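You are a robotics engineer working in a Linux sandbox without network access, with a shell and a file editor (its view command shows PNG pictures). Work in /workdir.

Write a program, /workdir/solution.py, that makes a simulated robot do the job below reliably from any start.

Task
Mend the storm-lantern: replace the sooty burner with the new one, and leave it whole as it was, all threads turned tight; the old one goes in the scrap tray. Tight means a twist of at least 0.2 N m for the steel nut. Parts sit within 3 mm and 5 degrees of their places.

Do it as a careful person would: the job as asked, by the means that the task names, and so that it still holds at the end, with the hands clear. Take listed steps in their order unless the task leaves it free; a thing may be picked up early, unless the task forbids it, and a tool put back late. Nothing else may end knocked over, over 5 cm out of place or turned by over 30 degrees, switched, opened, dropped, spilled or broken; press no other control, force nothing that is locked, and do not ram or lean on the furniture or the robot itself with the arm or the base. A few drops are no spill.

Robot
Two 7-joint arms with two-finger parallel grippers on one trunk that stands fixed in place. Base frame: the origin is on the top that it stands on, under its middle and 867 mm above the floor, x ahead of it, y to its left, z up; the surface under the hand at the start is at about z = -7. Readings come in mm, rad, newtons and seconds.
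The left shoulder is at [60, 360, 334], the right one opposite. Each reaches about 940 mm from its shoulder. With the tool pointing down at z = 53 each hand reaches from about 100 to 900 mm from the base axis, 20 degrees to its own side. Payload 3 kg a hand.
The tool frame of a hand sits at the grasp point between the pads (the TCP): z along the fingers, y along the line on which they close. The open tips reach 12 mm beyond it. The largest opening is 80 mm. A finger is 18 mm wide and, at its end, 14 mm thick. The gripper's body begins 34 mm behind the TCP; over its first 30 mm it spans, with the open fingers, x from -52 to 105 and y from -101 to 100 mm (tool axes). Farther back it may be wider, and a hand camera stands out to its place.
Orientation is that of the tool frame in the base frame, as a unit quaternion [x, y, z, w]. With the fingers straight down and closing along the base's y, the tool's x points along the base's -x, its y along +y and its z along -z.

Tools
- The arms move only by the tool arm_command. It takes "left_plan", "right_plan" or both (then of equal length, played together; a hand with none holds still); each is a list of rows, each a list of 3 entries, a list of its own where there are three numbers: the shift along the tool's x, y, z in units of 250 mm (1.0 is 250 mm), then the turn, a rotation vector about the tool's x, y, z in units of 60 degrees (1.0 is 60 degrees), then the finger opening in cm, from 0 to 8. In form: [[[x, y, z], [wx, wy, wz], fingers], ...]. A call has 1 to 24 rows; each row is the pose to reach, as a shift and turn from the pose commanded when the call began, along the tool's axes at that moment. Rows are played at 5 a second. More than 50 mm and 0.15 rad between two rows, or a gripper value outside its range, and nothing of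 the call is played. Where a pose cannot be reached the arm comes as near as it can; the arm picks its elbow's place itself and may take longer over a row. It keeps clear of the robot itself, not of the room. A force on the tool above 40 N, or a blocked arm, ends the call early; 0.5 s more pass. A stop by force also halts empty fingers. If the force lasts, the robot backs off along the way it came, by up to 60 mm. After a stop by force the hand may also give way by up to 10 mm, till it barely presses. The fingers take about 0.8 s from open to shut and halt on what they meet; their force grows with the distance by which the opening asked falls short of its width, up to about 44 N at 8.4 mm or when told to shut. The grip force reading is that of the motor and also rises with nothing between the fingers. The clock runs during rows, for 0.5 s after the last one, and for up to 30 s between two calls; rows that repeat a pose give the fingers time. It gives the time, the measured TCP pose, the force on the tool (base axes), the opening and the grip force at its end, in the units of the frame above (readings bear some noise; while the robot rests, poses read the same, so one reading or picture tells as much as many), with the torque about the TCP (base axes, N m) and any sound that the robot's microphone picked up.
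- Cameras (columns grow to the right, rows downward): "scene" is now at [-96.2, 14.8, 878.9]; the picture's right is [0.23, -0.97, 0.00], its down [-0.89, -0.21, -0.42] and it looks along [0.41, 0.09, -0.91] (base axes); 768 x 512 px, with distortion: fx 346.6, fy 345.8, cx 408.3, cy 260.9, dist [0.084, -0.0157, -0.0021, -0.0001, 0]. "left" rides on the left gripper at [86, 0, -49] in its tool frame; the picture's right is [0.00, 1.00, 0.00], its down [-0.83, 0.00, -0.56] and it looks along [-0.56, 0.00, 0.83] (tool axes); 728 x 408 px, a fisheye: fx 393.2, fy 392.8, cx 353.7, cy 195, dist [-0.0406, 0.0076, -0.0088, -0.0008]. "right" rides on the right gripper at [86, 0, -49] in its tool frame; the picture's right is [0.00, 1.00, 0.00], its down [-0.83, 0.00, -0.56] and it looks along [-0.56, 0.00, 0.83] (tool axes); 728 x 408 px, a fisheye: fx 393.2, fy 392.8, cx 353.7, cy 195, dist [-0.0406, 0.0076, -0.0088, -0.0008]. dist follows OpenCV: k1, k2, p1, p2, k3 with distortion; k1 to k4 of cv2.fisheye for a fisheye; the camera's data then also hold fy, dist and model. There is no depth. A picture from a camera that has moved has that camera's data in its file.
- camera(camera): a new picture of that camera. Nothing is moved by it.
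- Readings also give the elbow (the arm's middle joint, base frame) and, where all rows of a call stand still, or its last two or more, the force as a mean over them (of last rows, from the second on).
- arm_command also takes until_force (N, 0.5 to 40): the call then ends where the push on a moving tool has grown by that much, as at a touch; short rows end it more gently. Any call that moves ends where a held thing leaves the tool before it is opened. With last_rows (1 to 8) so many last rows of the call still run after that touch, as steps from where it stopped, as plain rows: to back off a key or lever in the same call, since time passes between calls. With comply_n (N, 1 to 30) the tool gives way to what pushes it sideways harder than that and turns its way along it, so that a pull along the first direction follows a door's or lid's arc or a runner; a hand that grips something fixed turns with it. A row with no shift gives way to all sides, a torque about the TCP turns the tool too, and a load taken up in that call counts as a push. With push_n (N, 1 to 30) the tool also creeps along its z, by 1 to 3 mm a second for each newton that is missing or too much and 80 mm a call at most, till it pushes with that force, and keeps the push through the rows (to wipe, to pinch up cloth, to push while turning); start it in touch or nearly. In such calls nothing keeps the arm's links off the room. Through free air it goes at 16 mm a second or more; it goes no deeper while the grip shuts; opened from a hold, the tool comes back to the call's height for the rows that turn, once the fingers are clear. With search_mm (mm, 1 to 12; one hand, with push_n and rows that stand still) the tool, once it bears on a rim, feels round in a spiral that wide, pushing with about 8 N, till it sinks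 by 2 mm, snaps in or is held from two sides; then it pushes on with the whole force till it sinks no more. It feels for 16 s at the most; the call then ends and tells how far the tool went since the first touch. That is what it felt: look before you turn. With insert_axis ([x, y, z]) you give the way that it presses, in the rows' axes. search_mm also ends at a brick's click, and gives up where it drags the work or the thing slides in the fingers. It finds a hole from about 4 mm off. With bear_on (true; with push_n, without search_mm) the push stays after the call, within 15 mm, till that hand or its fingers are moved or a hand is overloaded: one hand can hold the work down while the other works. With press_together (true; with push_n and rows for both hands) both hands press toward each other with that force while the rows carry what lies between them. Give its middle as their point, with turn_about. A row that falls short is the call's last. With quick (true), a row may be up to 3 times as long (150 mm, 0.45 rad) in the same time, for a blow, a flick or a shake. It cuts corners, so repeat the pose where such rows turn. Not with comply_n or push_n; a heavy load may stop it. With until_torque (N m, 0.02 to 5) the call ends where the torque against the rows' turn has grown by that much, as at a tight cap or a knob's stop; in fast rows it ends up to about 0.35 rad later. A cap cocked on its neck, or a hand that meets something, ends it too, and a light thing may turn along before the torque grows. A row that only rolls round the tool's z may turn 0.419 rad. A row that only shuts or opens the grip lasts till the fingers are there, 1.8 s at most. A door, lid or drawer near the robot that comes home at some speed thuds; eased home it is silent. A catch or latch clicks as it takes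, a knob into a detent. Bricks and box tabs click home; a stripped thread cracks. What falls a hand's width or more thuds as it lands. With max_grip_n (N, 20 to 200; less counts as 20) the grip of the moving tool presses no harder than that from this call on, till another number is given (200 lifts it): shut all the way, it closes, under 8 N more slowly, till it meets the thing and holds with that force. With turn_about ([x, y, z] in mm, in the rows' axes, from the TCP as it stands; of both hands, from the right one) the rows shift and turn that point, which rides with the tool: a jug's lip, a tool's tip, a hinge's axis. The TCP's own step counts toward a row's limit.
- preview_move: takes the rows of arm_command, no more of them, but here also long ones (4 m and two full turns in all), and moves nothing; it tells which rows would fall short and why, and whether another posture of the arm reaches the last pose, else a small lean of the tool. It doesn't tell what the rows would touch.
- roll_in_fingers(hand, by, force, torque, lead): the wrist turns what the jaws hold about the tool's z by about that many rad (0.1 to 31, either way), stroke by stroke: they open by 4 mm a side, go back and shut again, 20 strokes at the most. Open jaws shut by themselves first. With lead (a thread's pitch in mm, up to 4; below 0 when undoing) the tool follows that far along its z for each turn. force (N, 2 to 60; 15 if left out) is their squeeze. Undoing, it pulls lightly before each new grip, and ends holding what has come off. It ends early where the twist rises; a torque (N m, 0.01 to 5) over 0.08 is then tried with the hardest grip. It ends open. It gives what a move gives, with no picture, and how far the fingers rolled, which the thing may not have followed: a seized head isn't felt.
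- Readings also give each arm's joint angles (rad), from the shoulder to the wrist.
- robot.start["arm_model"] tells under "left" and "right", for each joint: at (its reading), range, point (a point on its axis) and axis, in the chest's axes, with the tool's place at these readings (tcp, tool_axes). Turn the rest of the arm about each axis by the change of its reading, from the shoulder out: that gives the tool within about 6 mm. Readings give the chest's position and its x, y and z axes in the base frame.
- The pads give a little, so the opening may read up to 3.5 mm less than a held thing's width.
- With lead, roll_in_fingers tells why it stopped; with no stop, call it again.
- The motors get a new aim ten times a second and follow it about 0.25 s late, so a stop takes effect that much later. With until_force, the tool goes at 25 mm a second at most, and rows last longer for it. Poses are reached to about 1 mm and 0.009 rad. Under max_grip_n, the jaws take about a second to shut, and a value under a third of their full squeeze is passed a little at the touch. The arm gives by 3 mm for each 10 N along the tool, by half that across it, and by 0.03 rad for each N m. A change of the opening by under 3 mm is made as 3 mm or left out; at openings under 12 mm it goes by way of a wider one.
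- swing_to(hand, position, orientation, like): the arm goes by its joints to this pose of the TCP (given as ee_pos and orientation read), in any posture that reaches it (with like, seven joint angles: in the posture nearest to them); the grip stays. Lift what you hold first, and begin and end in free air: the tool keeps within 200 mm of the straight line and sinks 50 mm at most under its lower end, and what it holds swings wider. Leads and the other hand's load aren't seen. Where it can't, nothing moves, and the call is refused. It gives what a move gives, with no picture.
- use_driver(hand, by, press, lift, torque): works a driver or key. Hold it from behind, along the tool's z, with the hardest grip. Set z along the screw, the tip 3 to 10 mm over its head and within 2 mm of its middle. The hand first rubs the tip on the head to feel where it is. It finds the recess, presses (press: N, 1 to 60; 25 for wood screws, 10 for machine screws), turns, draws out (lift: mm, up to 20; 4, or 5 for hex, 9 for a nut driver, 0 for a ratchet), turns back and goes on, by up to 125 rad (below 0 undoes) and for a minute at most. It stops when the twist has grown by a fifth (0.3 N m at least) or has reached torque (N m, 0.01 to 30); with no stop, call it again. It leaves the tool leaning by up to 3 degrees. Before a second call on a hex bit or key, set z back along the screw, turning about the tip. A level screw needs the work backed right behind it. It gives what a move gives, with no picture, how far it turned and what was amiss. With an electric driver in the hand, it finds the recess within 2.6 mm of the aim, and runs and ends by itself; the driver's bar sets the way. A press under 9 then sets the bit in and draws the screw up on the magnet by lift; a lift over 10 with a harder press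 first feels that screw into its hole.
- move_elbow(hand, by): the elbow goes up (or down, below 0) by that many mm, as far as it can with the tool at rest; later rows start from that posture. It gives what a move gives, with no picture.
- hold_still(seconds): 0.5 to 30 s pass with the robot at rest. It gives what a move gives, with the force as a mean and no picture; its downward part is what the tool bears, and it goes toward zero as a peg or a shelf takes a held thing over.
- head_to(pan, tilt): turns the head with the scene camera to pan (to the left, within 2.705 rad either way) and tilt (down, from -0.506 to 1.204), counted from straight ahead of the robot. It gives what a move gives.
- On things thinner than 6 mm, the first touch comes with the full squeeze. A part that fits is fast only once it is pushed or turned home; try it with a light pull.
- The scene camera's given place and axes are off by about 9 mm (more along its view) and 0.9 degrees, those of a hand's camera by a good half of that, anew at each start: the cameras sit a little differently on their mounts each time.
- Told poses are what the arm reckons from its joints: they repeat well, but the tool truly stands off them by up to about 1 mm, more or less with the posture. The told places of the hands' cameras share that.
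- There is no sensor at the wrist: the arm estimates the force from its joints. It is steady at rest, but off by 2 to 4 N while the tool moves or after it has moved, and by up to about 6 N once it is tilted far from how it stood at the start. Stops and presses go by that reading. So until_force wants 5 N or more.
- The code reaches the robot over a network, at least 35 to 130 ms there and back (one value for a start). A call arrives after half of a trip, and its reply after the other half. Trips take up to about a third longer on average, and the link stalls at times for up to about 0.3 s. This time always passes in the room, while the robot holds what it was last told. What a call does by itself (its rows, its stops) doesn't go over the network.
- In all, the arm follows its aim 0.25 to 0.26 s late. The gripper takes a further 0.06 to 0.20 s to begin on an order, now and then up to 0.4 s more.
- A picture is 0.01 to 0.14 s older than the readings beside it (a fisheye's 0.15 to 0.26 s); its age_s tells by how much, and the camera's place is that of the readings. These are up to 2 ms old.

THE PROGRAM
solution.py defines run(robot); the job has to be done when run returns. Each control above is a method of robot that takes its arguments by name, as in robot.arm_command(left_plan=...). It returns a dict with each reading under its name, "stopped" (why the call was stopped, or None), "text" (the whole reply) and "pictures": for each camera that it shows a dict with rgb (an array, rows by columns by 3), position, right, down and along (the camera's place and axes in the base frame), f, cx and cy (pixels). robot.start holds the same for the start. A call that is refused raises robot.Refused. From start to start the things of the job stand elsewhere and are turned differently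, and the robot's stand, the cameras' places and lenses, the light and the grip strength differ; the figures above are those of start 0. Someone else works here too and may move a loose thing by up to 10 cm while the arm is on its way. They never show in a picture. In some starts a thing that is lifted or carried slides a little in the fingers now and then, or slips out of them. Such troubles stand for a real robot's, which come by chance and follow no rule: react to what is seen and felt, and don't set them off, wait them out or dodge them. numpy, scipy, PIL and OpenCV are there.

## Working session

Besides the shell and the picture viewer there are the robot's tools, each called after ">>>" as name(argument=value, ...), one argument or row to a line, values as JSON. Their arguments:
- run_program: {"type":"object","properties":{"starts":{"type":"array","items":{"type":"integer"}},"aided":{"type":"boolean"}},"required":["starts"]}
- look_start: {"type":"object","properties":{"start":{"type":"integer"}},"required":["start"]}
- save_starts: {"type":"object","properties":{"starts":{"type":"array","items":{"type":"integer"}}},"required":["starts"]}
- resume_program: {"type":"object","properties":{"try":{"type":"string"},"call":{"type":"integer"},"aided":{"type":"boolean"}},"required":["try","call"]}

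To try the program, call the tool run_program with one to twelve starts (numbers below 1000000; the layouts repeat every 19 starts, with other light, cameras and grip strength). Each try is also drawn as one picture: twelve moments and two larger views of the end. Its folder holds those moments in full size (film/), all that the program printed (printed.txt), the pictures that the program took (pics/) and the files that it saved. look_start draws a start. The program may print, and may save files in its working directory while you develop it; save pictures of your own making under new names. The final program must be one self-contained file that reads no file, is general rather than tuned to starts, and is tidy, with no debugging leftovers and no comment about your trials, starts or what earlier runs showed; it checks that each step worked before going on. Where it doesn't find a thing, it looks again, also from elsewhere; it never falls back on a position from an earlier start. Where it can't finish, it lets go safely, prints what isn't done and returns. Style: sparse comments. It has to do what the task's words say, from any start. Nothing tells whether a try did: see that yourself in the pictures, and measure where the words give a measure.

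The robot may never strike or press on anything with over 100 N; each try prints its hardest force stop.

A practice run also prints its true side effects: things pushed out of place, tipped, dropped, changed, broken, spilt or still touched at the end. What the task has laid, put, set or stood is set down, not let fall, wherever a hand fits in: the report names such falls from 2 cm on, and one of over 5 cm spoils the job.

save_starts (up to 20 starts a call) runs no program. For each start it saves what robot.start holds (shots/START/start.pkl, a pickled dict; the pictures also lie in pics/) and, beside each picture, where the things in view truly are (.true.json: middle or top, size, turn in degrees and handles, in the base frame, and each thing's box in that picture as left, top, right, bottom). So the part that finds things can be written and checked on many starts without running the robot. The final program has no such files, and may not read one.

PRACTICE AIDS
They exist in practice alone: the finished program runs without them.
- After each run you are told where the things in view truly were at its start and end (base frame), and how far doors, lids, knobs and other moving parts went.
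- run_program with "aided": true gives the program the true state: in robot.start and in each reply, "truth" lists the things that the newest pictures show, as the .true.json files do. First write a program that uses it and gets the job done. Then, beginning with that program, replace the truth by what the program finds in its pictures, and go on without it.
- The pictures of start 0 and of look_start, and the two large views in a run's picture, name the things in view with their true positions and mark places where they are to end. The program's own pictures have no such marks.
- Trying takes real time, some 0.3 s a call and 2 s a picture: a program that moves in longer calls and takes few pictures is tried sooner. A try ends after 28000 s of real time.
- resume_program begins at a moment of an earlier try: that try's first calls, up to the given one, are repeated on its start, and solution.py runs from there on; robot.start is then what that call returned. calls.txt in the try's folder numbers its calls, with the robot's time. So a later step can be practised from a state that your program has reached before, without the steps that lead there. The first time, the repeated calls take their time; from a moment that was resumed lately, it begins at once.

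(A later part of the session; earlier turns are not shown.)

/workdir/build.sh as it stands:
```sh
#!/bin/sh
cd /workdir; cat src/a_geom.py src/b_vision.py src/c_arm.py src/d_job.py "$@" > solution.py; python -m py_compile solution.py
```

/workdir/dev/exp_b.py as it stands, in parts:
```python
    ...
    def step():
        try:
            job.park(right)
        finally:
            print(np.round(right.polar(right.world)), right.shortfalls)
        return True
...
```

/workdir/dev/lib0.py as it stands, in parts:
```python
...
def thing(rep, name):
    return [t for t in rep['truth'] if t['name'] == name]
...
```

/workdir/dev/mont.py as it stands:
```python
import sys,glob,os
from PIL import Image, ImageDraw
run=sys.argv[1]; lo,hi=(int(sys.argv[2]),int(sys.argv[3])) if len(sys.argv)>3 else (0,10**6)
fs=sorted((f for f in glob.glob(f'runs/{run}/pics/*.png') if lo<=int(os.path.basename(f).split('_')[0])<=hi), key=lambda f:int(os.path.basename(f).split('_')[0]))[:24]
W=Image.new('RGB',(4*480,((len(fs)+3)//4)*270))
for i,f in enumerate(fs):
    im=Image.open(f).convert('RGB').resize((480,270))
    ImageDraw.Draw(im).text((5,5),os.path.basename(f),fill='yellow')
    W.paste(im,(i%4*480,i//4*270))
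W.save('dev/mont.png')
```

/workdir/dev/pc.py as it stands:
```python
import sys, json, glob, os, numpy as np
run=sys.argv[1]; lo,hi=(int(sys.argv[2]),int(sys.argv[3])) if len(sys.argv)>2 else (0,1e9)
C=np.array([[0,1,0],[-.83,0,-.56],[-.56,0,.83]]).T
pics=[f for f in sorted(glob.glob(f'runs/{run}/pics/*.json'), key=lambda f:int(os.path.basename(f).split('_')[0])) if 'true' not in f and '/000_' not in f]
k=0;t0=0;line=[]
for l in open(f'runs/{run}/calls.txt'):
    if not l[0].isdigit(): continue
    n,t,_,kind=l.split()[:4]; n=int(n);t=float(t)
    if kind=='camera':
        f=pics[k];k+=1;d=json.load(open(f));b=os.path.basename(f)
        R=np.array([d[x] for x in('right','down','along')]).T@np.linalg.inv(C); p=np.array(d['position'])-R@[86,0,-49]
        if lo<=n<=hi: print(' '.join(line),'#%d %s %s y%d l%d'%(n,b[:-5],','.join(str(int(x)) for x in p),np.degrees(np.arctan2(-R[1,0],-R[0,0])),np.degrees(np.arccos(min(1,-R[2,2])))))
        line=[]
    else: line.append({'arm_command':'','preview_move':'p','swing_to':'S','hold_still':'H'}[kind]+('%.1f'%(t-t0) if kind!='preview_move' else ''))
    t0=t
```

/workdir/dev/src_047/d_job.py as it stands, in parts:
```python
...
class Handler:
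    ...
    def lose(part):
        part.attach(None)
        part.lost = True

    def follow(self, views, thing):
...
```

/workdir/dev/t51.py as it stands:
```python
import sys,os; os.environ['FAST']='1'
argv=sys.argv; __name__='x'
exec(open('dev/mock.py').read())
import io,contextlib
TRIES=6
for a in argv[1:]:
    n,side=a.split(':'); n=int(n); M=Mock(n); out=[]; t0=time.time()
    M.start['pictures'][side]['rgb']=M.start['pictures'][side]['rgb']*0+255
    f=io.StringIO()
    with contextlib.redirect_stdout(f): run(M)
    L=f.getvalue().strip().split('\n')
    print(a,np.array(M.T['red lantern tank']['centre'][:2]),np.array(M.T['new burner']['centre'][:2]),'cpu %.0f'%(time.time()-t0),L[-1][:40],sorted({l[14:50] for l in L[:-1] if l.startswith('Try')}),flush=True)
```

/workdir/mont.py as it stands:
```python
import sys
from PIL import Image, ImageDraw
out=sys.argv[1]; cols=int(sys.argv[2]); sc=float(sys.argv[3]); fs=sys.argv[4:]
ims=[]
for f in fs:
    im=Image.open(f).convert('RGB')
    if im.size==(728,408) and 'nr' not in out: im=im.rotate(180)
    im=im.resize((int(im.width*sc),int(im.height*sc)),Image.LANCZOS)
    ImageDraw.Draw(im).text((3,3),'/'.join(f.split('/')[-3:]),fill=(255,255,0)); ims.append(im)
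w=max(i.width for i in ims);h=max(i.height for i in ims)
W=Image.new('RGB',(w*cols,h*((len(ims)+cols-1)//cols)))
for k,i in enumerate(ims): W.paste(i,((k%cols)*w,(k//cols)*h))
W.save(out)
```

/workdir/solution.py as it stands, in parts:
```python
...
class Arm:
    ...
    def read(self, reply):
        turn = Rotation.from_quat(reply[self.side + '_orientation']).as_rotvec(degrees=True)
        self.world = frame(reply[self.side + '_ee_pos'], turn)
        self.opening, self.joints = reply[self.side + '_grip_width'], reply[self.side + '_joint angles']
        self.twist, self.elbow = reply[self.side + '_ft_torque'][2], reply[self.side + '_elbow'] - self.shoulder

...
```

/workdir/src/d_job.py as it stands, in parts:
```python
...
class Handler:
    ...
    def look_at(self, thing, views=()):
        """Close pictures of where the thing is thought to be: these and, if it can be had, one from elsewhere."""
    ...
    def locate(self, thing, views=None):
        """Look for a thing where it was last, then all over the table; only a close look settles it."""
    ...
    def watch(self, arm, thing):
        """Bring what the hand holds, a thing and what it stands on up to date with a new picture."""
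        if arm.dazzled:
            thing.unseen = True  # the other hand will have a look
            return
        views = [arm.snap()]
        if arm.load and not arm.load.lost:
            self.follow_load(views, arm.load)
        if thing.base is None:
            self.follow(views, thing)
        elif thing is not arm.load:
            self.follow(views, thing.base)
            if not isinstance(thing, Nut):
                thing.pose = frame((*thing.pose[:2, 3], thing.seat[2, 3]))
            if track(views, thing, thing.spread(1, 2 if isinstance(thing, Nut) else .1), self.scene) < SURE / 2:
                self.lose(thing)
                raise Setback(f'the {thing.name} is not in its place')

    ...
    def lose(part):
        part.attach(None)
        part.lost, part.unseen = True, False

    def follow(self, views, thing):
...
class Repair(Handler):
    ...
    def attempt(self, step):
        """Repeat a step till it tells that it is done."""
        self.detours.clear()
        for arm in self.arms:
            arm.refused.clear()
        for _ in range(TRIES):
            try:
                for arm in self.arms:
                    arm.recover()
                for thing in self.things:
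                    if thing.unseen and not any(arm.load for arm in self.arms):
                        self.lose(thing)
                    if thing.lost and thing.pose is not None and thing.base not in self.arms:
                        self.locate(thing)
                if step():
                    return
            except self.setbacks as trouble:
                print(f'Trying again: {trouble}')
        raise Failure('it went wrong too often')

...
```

View /workdir/runs/051_start140/film.png

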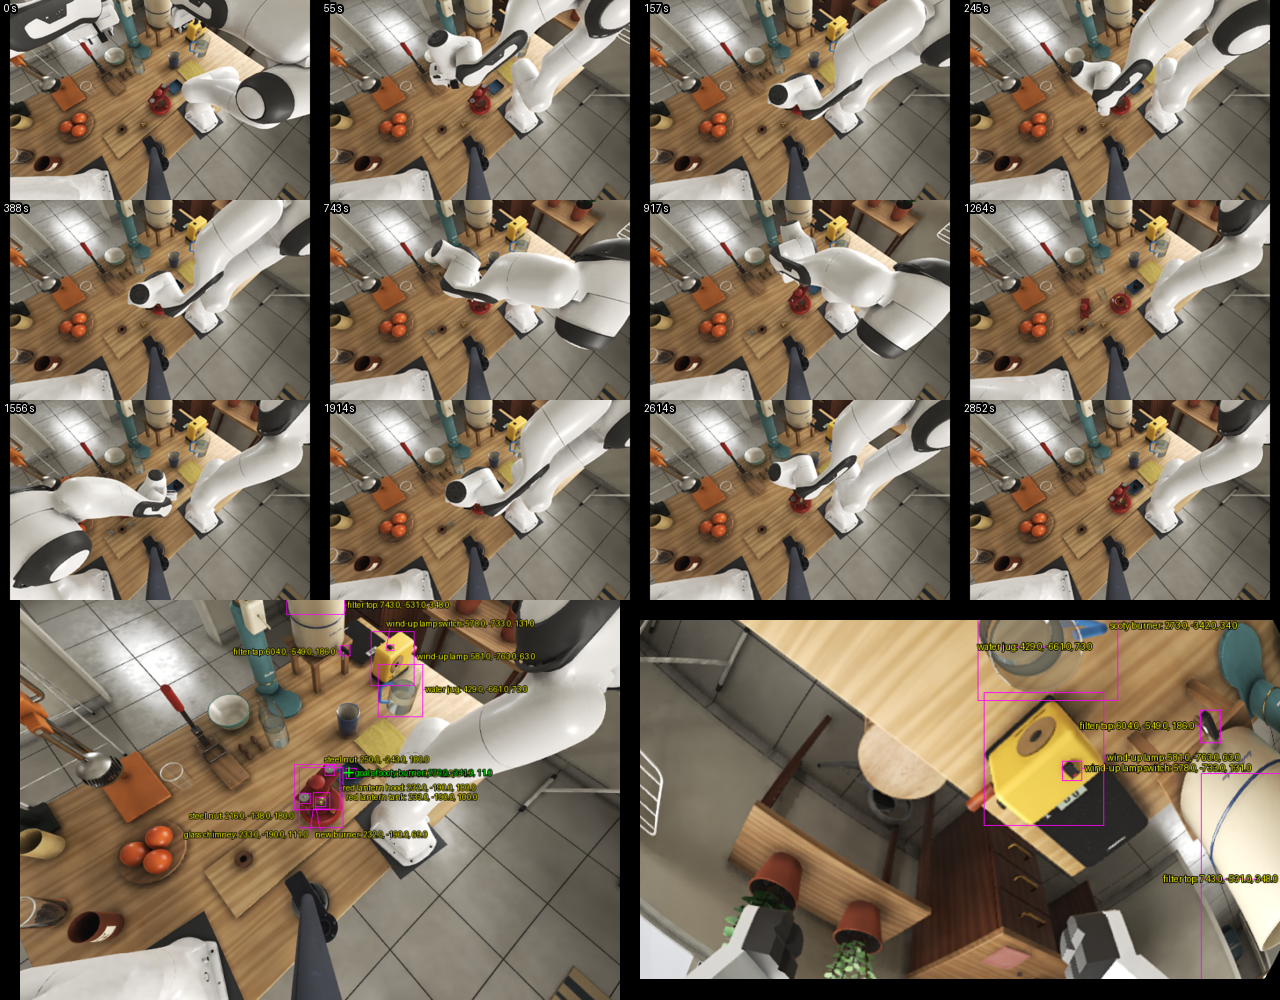

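```bash
cd /workdir && python dev/pc.py 051_start140 775 925 | cut -c1-260; python dev/mont.py 051_start140 835 990
```

```text
10.1 4.5 S0.8 6.4 1.6 p 2.3 1.6 1.0 2.0 1.6 1.6 2.1 2.2 p 1.8 1.3 2.9 3.0 1.2 1.4 2.0 5.6 3.4 S1.2 5.4 1.6 S1.3 S1.9 p 2.0 #781 839_right 316,-344,150 y-179 l20
2.0 5.4 1.0 p 1.4 #787 845_right 324,-363,175 y-19 l25
5.1 3.4 S2.7 5.5 0.8 p 2.0 1.0 1.0 1.0 1.8 1.6 1.6 2.1 2.2 p 1.0 1.8 1.0 2.9 1.1 1.4 2.4 6.1 2.4 S0.8 5.5 S1.3 p #817 876_right 226,-188,322 y139 l2
4.6 p 1.2 #821 880_right 235,-133,208 y79 l24
3.8 5.0 S1.7 5.9 2.4 S1.6 S1.6 p 2.4 1.1 1.0 2.0 2.0 1.9 2.3 5.5 2.4 S1.7 5.1 p 1.0 #843 903_right 235,-134,217 y79 l25
7.5 S0.8 5.7 2.5 S1.6 S1.6 p 2.4 1.0 2.0 2.0 1.2 2.3 5.5 2.4 S1.5 4.8 p 1.0 #863 923_right 251,-143,216 y60 l25
4.0 4.8 S0.8 6.4 1.6 p 3.2 2.6 1.8 1.6 5.5 2.0 p 2.0 1.4 2.6 1.4 1.4 2.3 5.6 0.8 S0.9 5.6 0.8 p 1.0 S1.4 p 1.6 #893 954_right 186,-8,180 y140 l2
4.2 5.4 0.8 S1.5 5.7 0.8 p 2.0 1.0 2.0 1.6 1.6 2.1 2.0 p 1.0 1.8 1.0 2.8 1.2 1.4 1.9 5.4 1.8 S0.8 5.5 S1.3 p #922 984_right 226,-188,321 y139 l2
```

View /workdir/dev/mont.png

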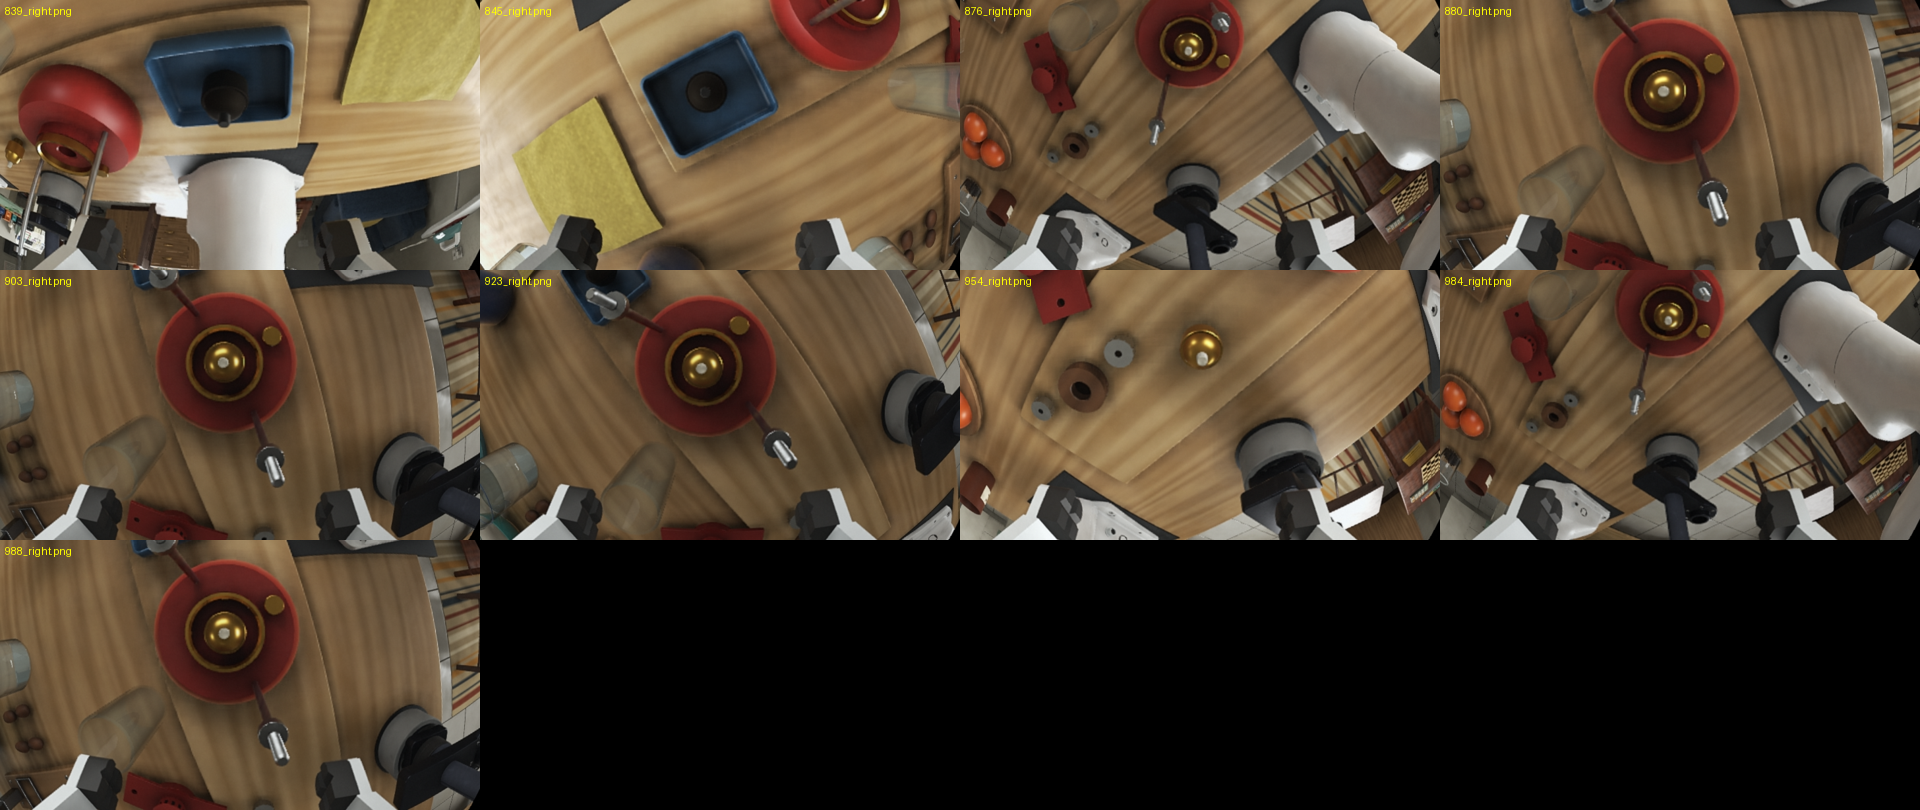

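```bash
cd /workdir && python - <<'E'
p='src/d_job.py'; s=open(p).read()
def rep(a,b):
    global s
    assert s.count(a)==1,(a,s.count(a)); s=s.replace(a,b)
rep("""        if arm.dazzled:
            thing.unseen = True  # the other hand will have a look
            return
""","""        thing.unseen = arm.dazzled
        if thing.unseen:  # the other hand will have a look
            return
""")
rep("""        part.lost, part.unseen = True, False
""","""        part.lost = True
""")
rep("""                    if thing.unseen and not any(arm.load for arm in self.arms):
                        self.lose(thing)
""","")
rep("""                        self.locate(thing)
                if step():""","""                        self.locate(thing)
                    elif thing.unseen and not any(arm.load for arm in self.arms) and self.look_at(thing):
                        self.watch(self.active, thing)
                if step():""")
open(p,'w').write(s)
E
./build.sh; awk 'length>120' solution.py; md5sum solution.py; cp solution.py dev/solution_052.py; diff dev/solution_047.py solution.py | grep '^[<>]'; export OMP_NUM_THREADS=1 OPENBLAS_NUM_THREADS=1; for a in 0:right 2:left; do echo $a; done | timeout 300 xargs -P2 -n1 python dev/t51.py
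```

```text
421af620d85b738caaca32b5910c7e72  solution.py
<         self.dropped, self.fumbles = False, 0
>         self.dropped, self.unseen, self.fumbles = False, False, 0
>         self.dazzled = np.median(picture['rgb']) > 235
>     def sighted(self):
>         """The arms whose cameras can be used, the active one first."""
>         return sorted((arm for arm in self.arms if not arm.dazzled), key=lambda arm: arm is not self.active)
> 
>     @property
<         return arm.strain(pose) + (arm is not self.active)
>         return arm.strain(pose) + (arm is not self.active) + 18 * arm.dazzled
<         views = []
<         for arm in sorted(self.arms, key=lambda arm: arm is not self.active):
<             for y in () if arm.load else (160, 480) if arm is self.active else (480, 160):
>         views, stops = [], (160, 480) if len(self.sighted) > 1 else (-100, 160, 480)
>         for arm in self.sighted:
>             for y in () if arm.load else stops if arm is self.active else stops[::-1]:
<         for arm, yaw, pitch, distance in product(self.arms, range(0, 360, 20), (-20, 0, 25, 50), (130, 185, 240)):
>         for arm, yaw, pitch, distance in product(self.sighted, range(0, 360, 20), (-20, 0, 25, 50), (130, 185, 240)):
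<                 if not find(views, thing, self.others(thing), self.bench, dismissed):
>                 if not views or not find(views, thing, self.others(thing), self.bench, dismissed):
>         thing.unseen = arm.dazzled
>         if thing.unseen:  # the other hand will have a look
>             return
<     def best_grasp(self, part, onward):
>     def best_grasp(self, part, onward, gone=()):
<         for key, (cost, hand) in self.grasps(part, part.world).items():
>         for key, (cost, hand) in self.grasps(part, part.world, gone).items():
<         views = [arm.snap()] if home else []
>         views = [arm.snap()] if home and not arm.dazzled else []
>                     elif thing.unseen and not any(arm.load for arm in self.arms) and self.look_at(thing):
>                         self.watch(self.active, thing)
<         for arm in self.arms:
>         for arm in self.sighted:
<         for arm in sorted(self.arms, key=lambda arm: arm is not self.active):
>         for arm in self.sighted:
<         """While the table is still clear, stand the new burner where the hand that will fit it can take it."""
<         part = self.new
<         onward = self.grasps(part, part.goal, [thing for thing in self.things if thing.base is self.lantern])
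>         """While the table is still clear, stand the new burner where the hand that will fit it can take it.
>         One that the closed lantern keeps the hands from has to wait."""
>         part, fitted = self.new, [thing for thing in self.things if thing.base is self.lantern]
>         onward = self.grasps(part, part.goal, fitted)
<             key, hand = self.best_grasp(part, onward)
<             if key and (key in onward or not onward or len(self.detours) > 4):
>             key, hand = self.best_grasp(part, onward, fitted)
>             if key and (key in onward or not onward or len(self.detours) > 4 or not self.grasps(part, part.world)):
<         for pitch, arm in product((0, 20, -15, 30), self.arms):
>         for pitch, arm in product((0, 20, -15, 30), self.sighted):
2:left [ 234. -166.] [218.  16.] cpu 48 The lantern is mended ['something lies under the nut']
0:right [242. 142.] [333. 411.] cpu 67 The lantern is mended ['something lies under the new burner']
```

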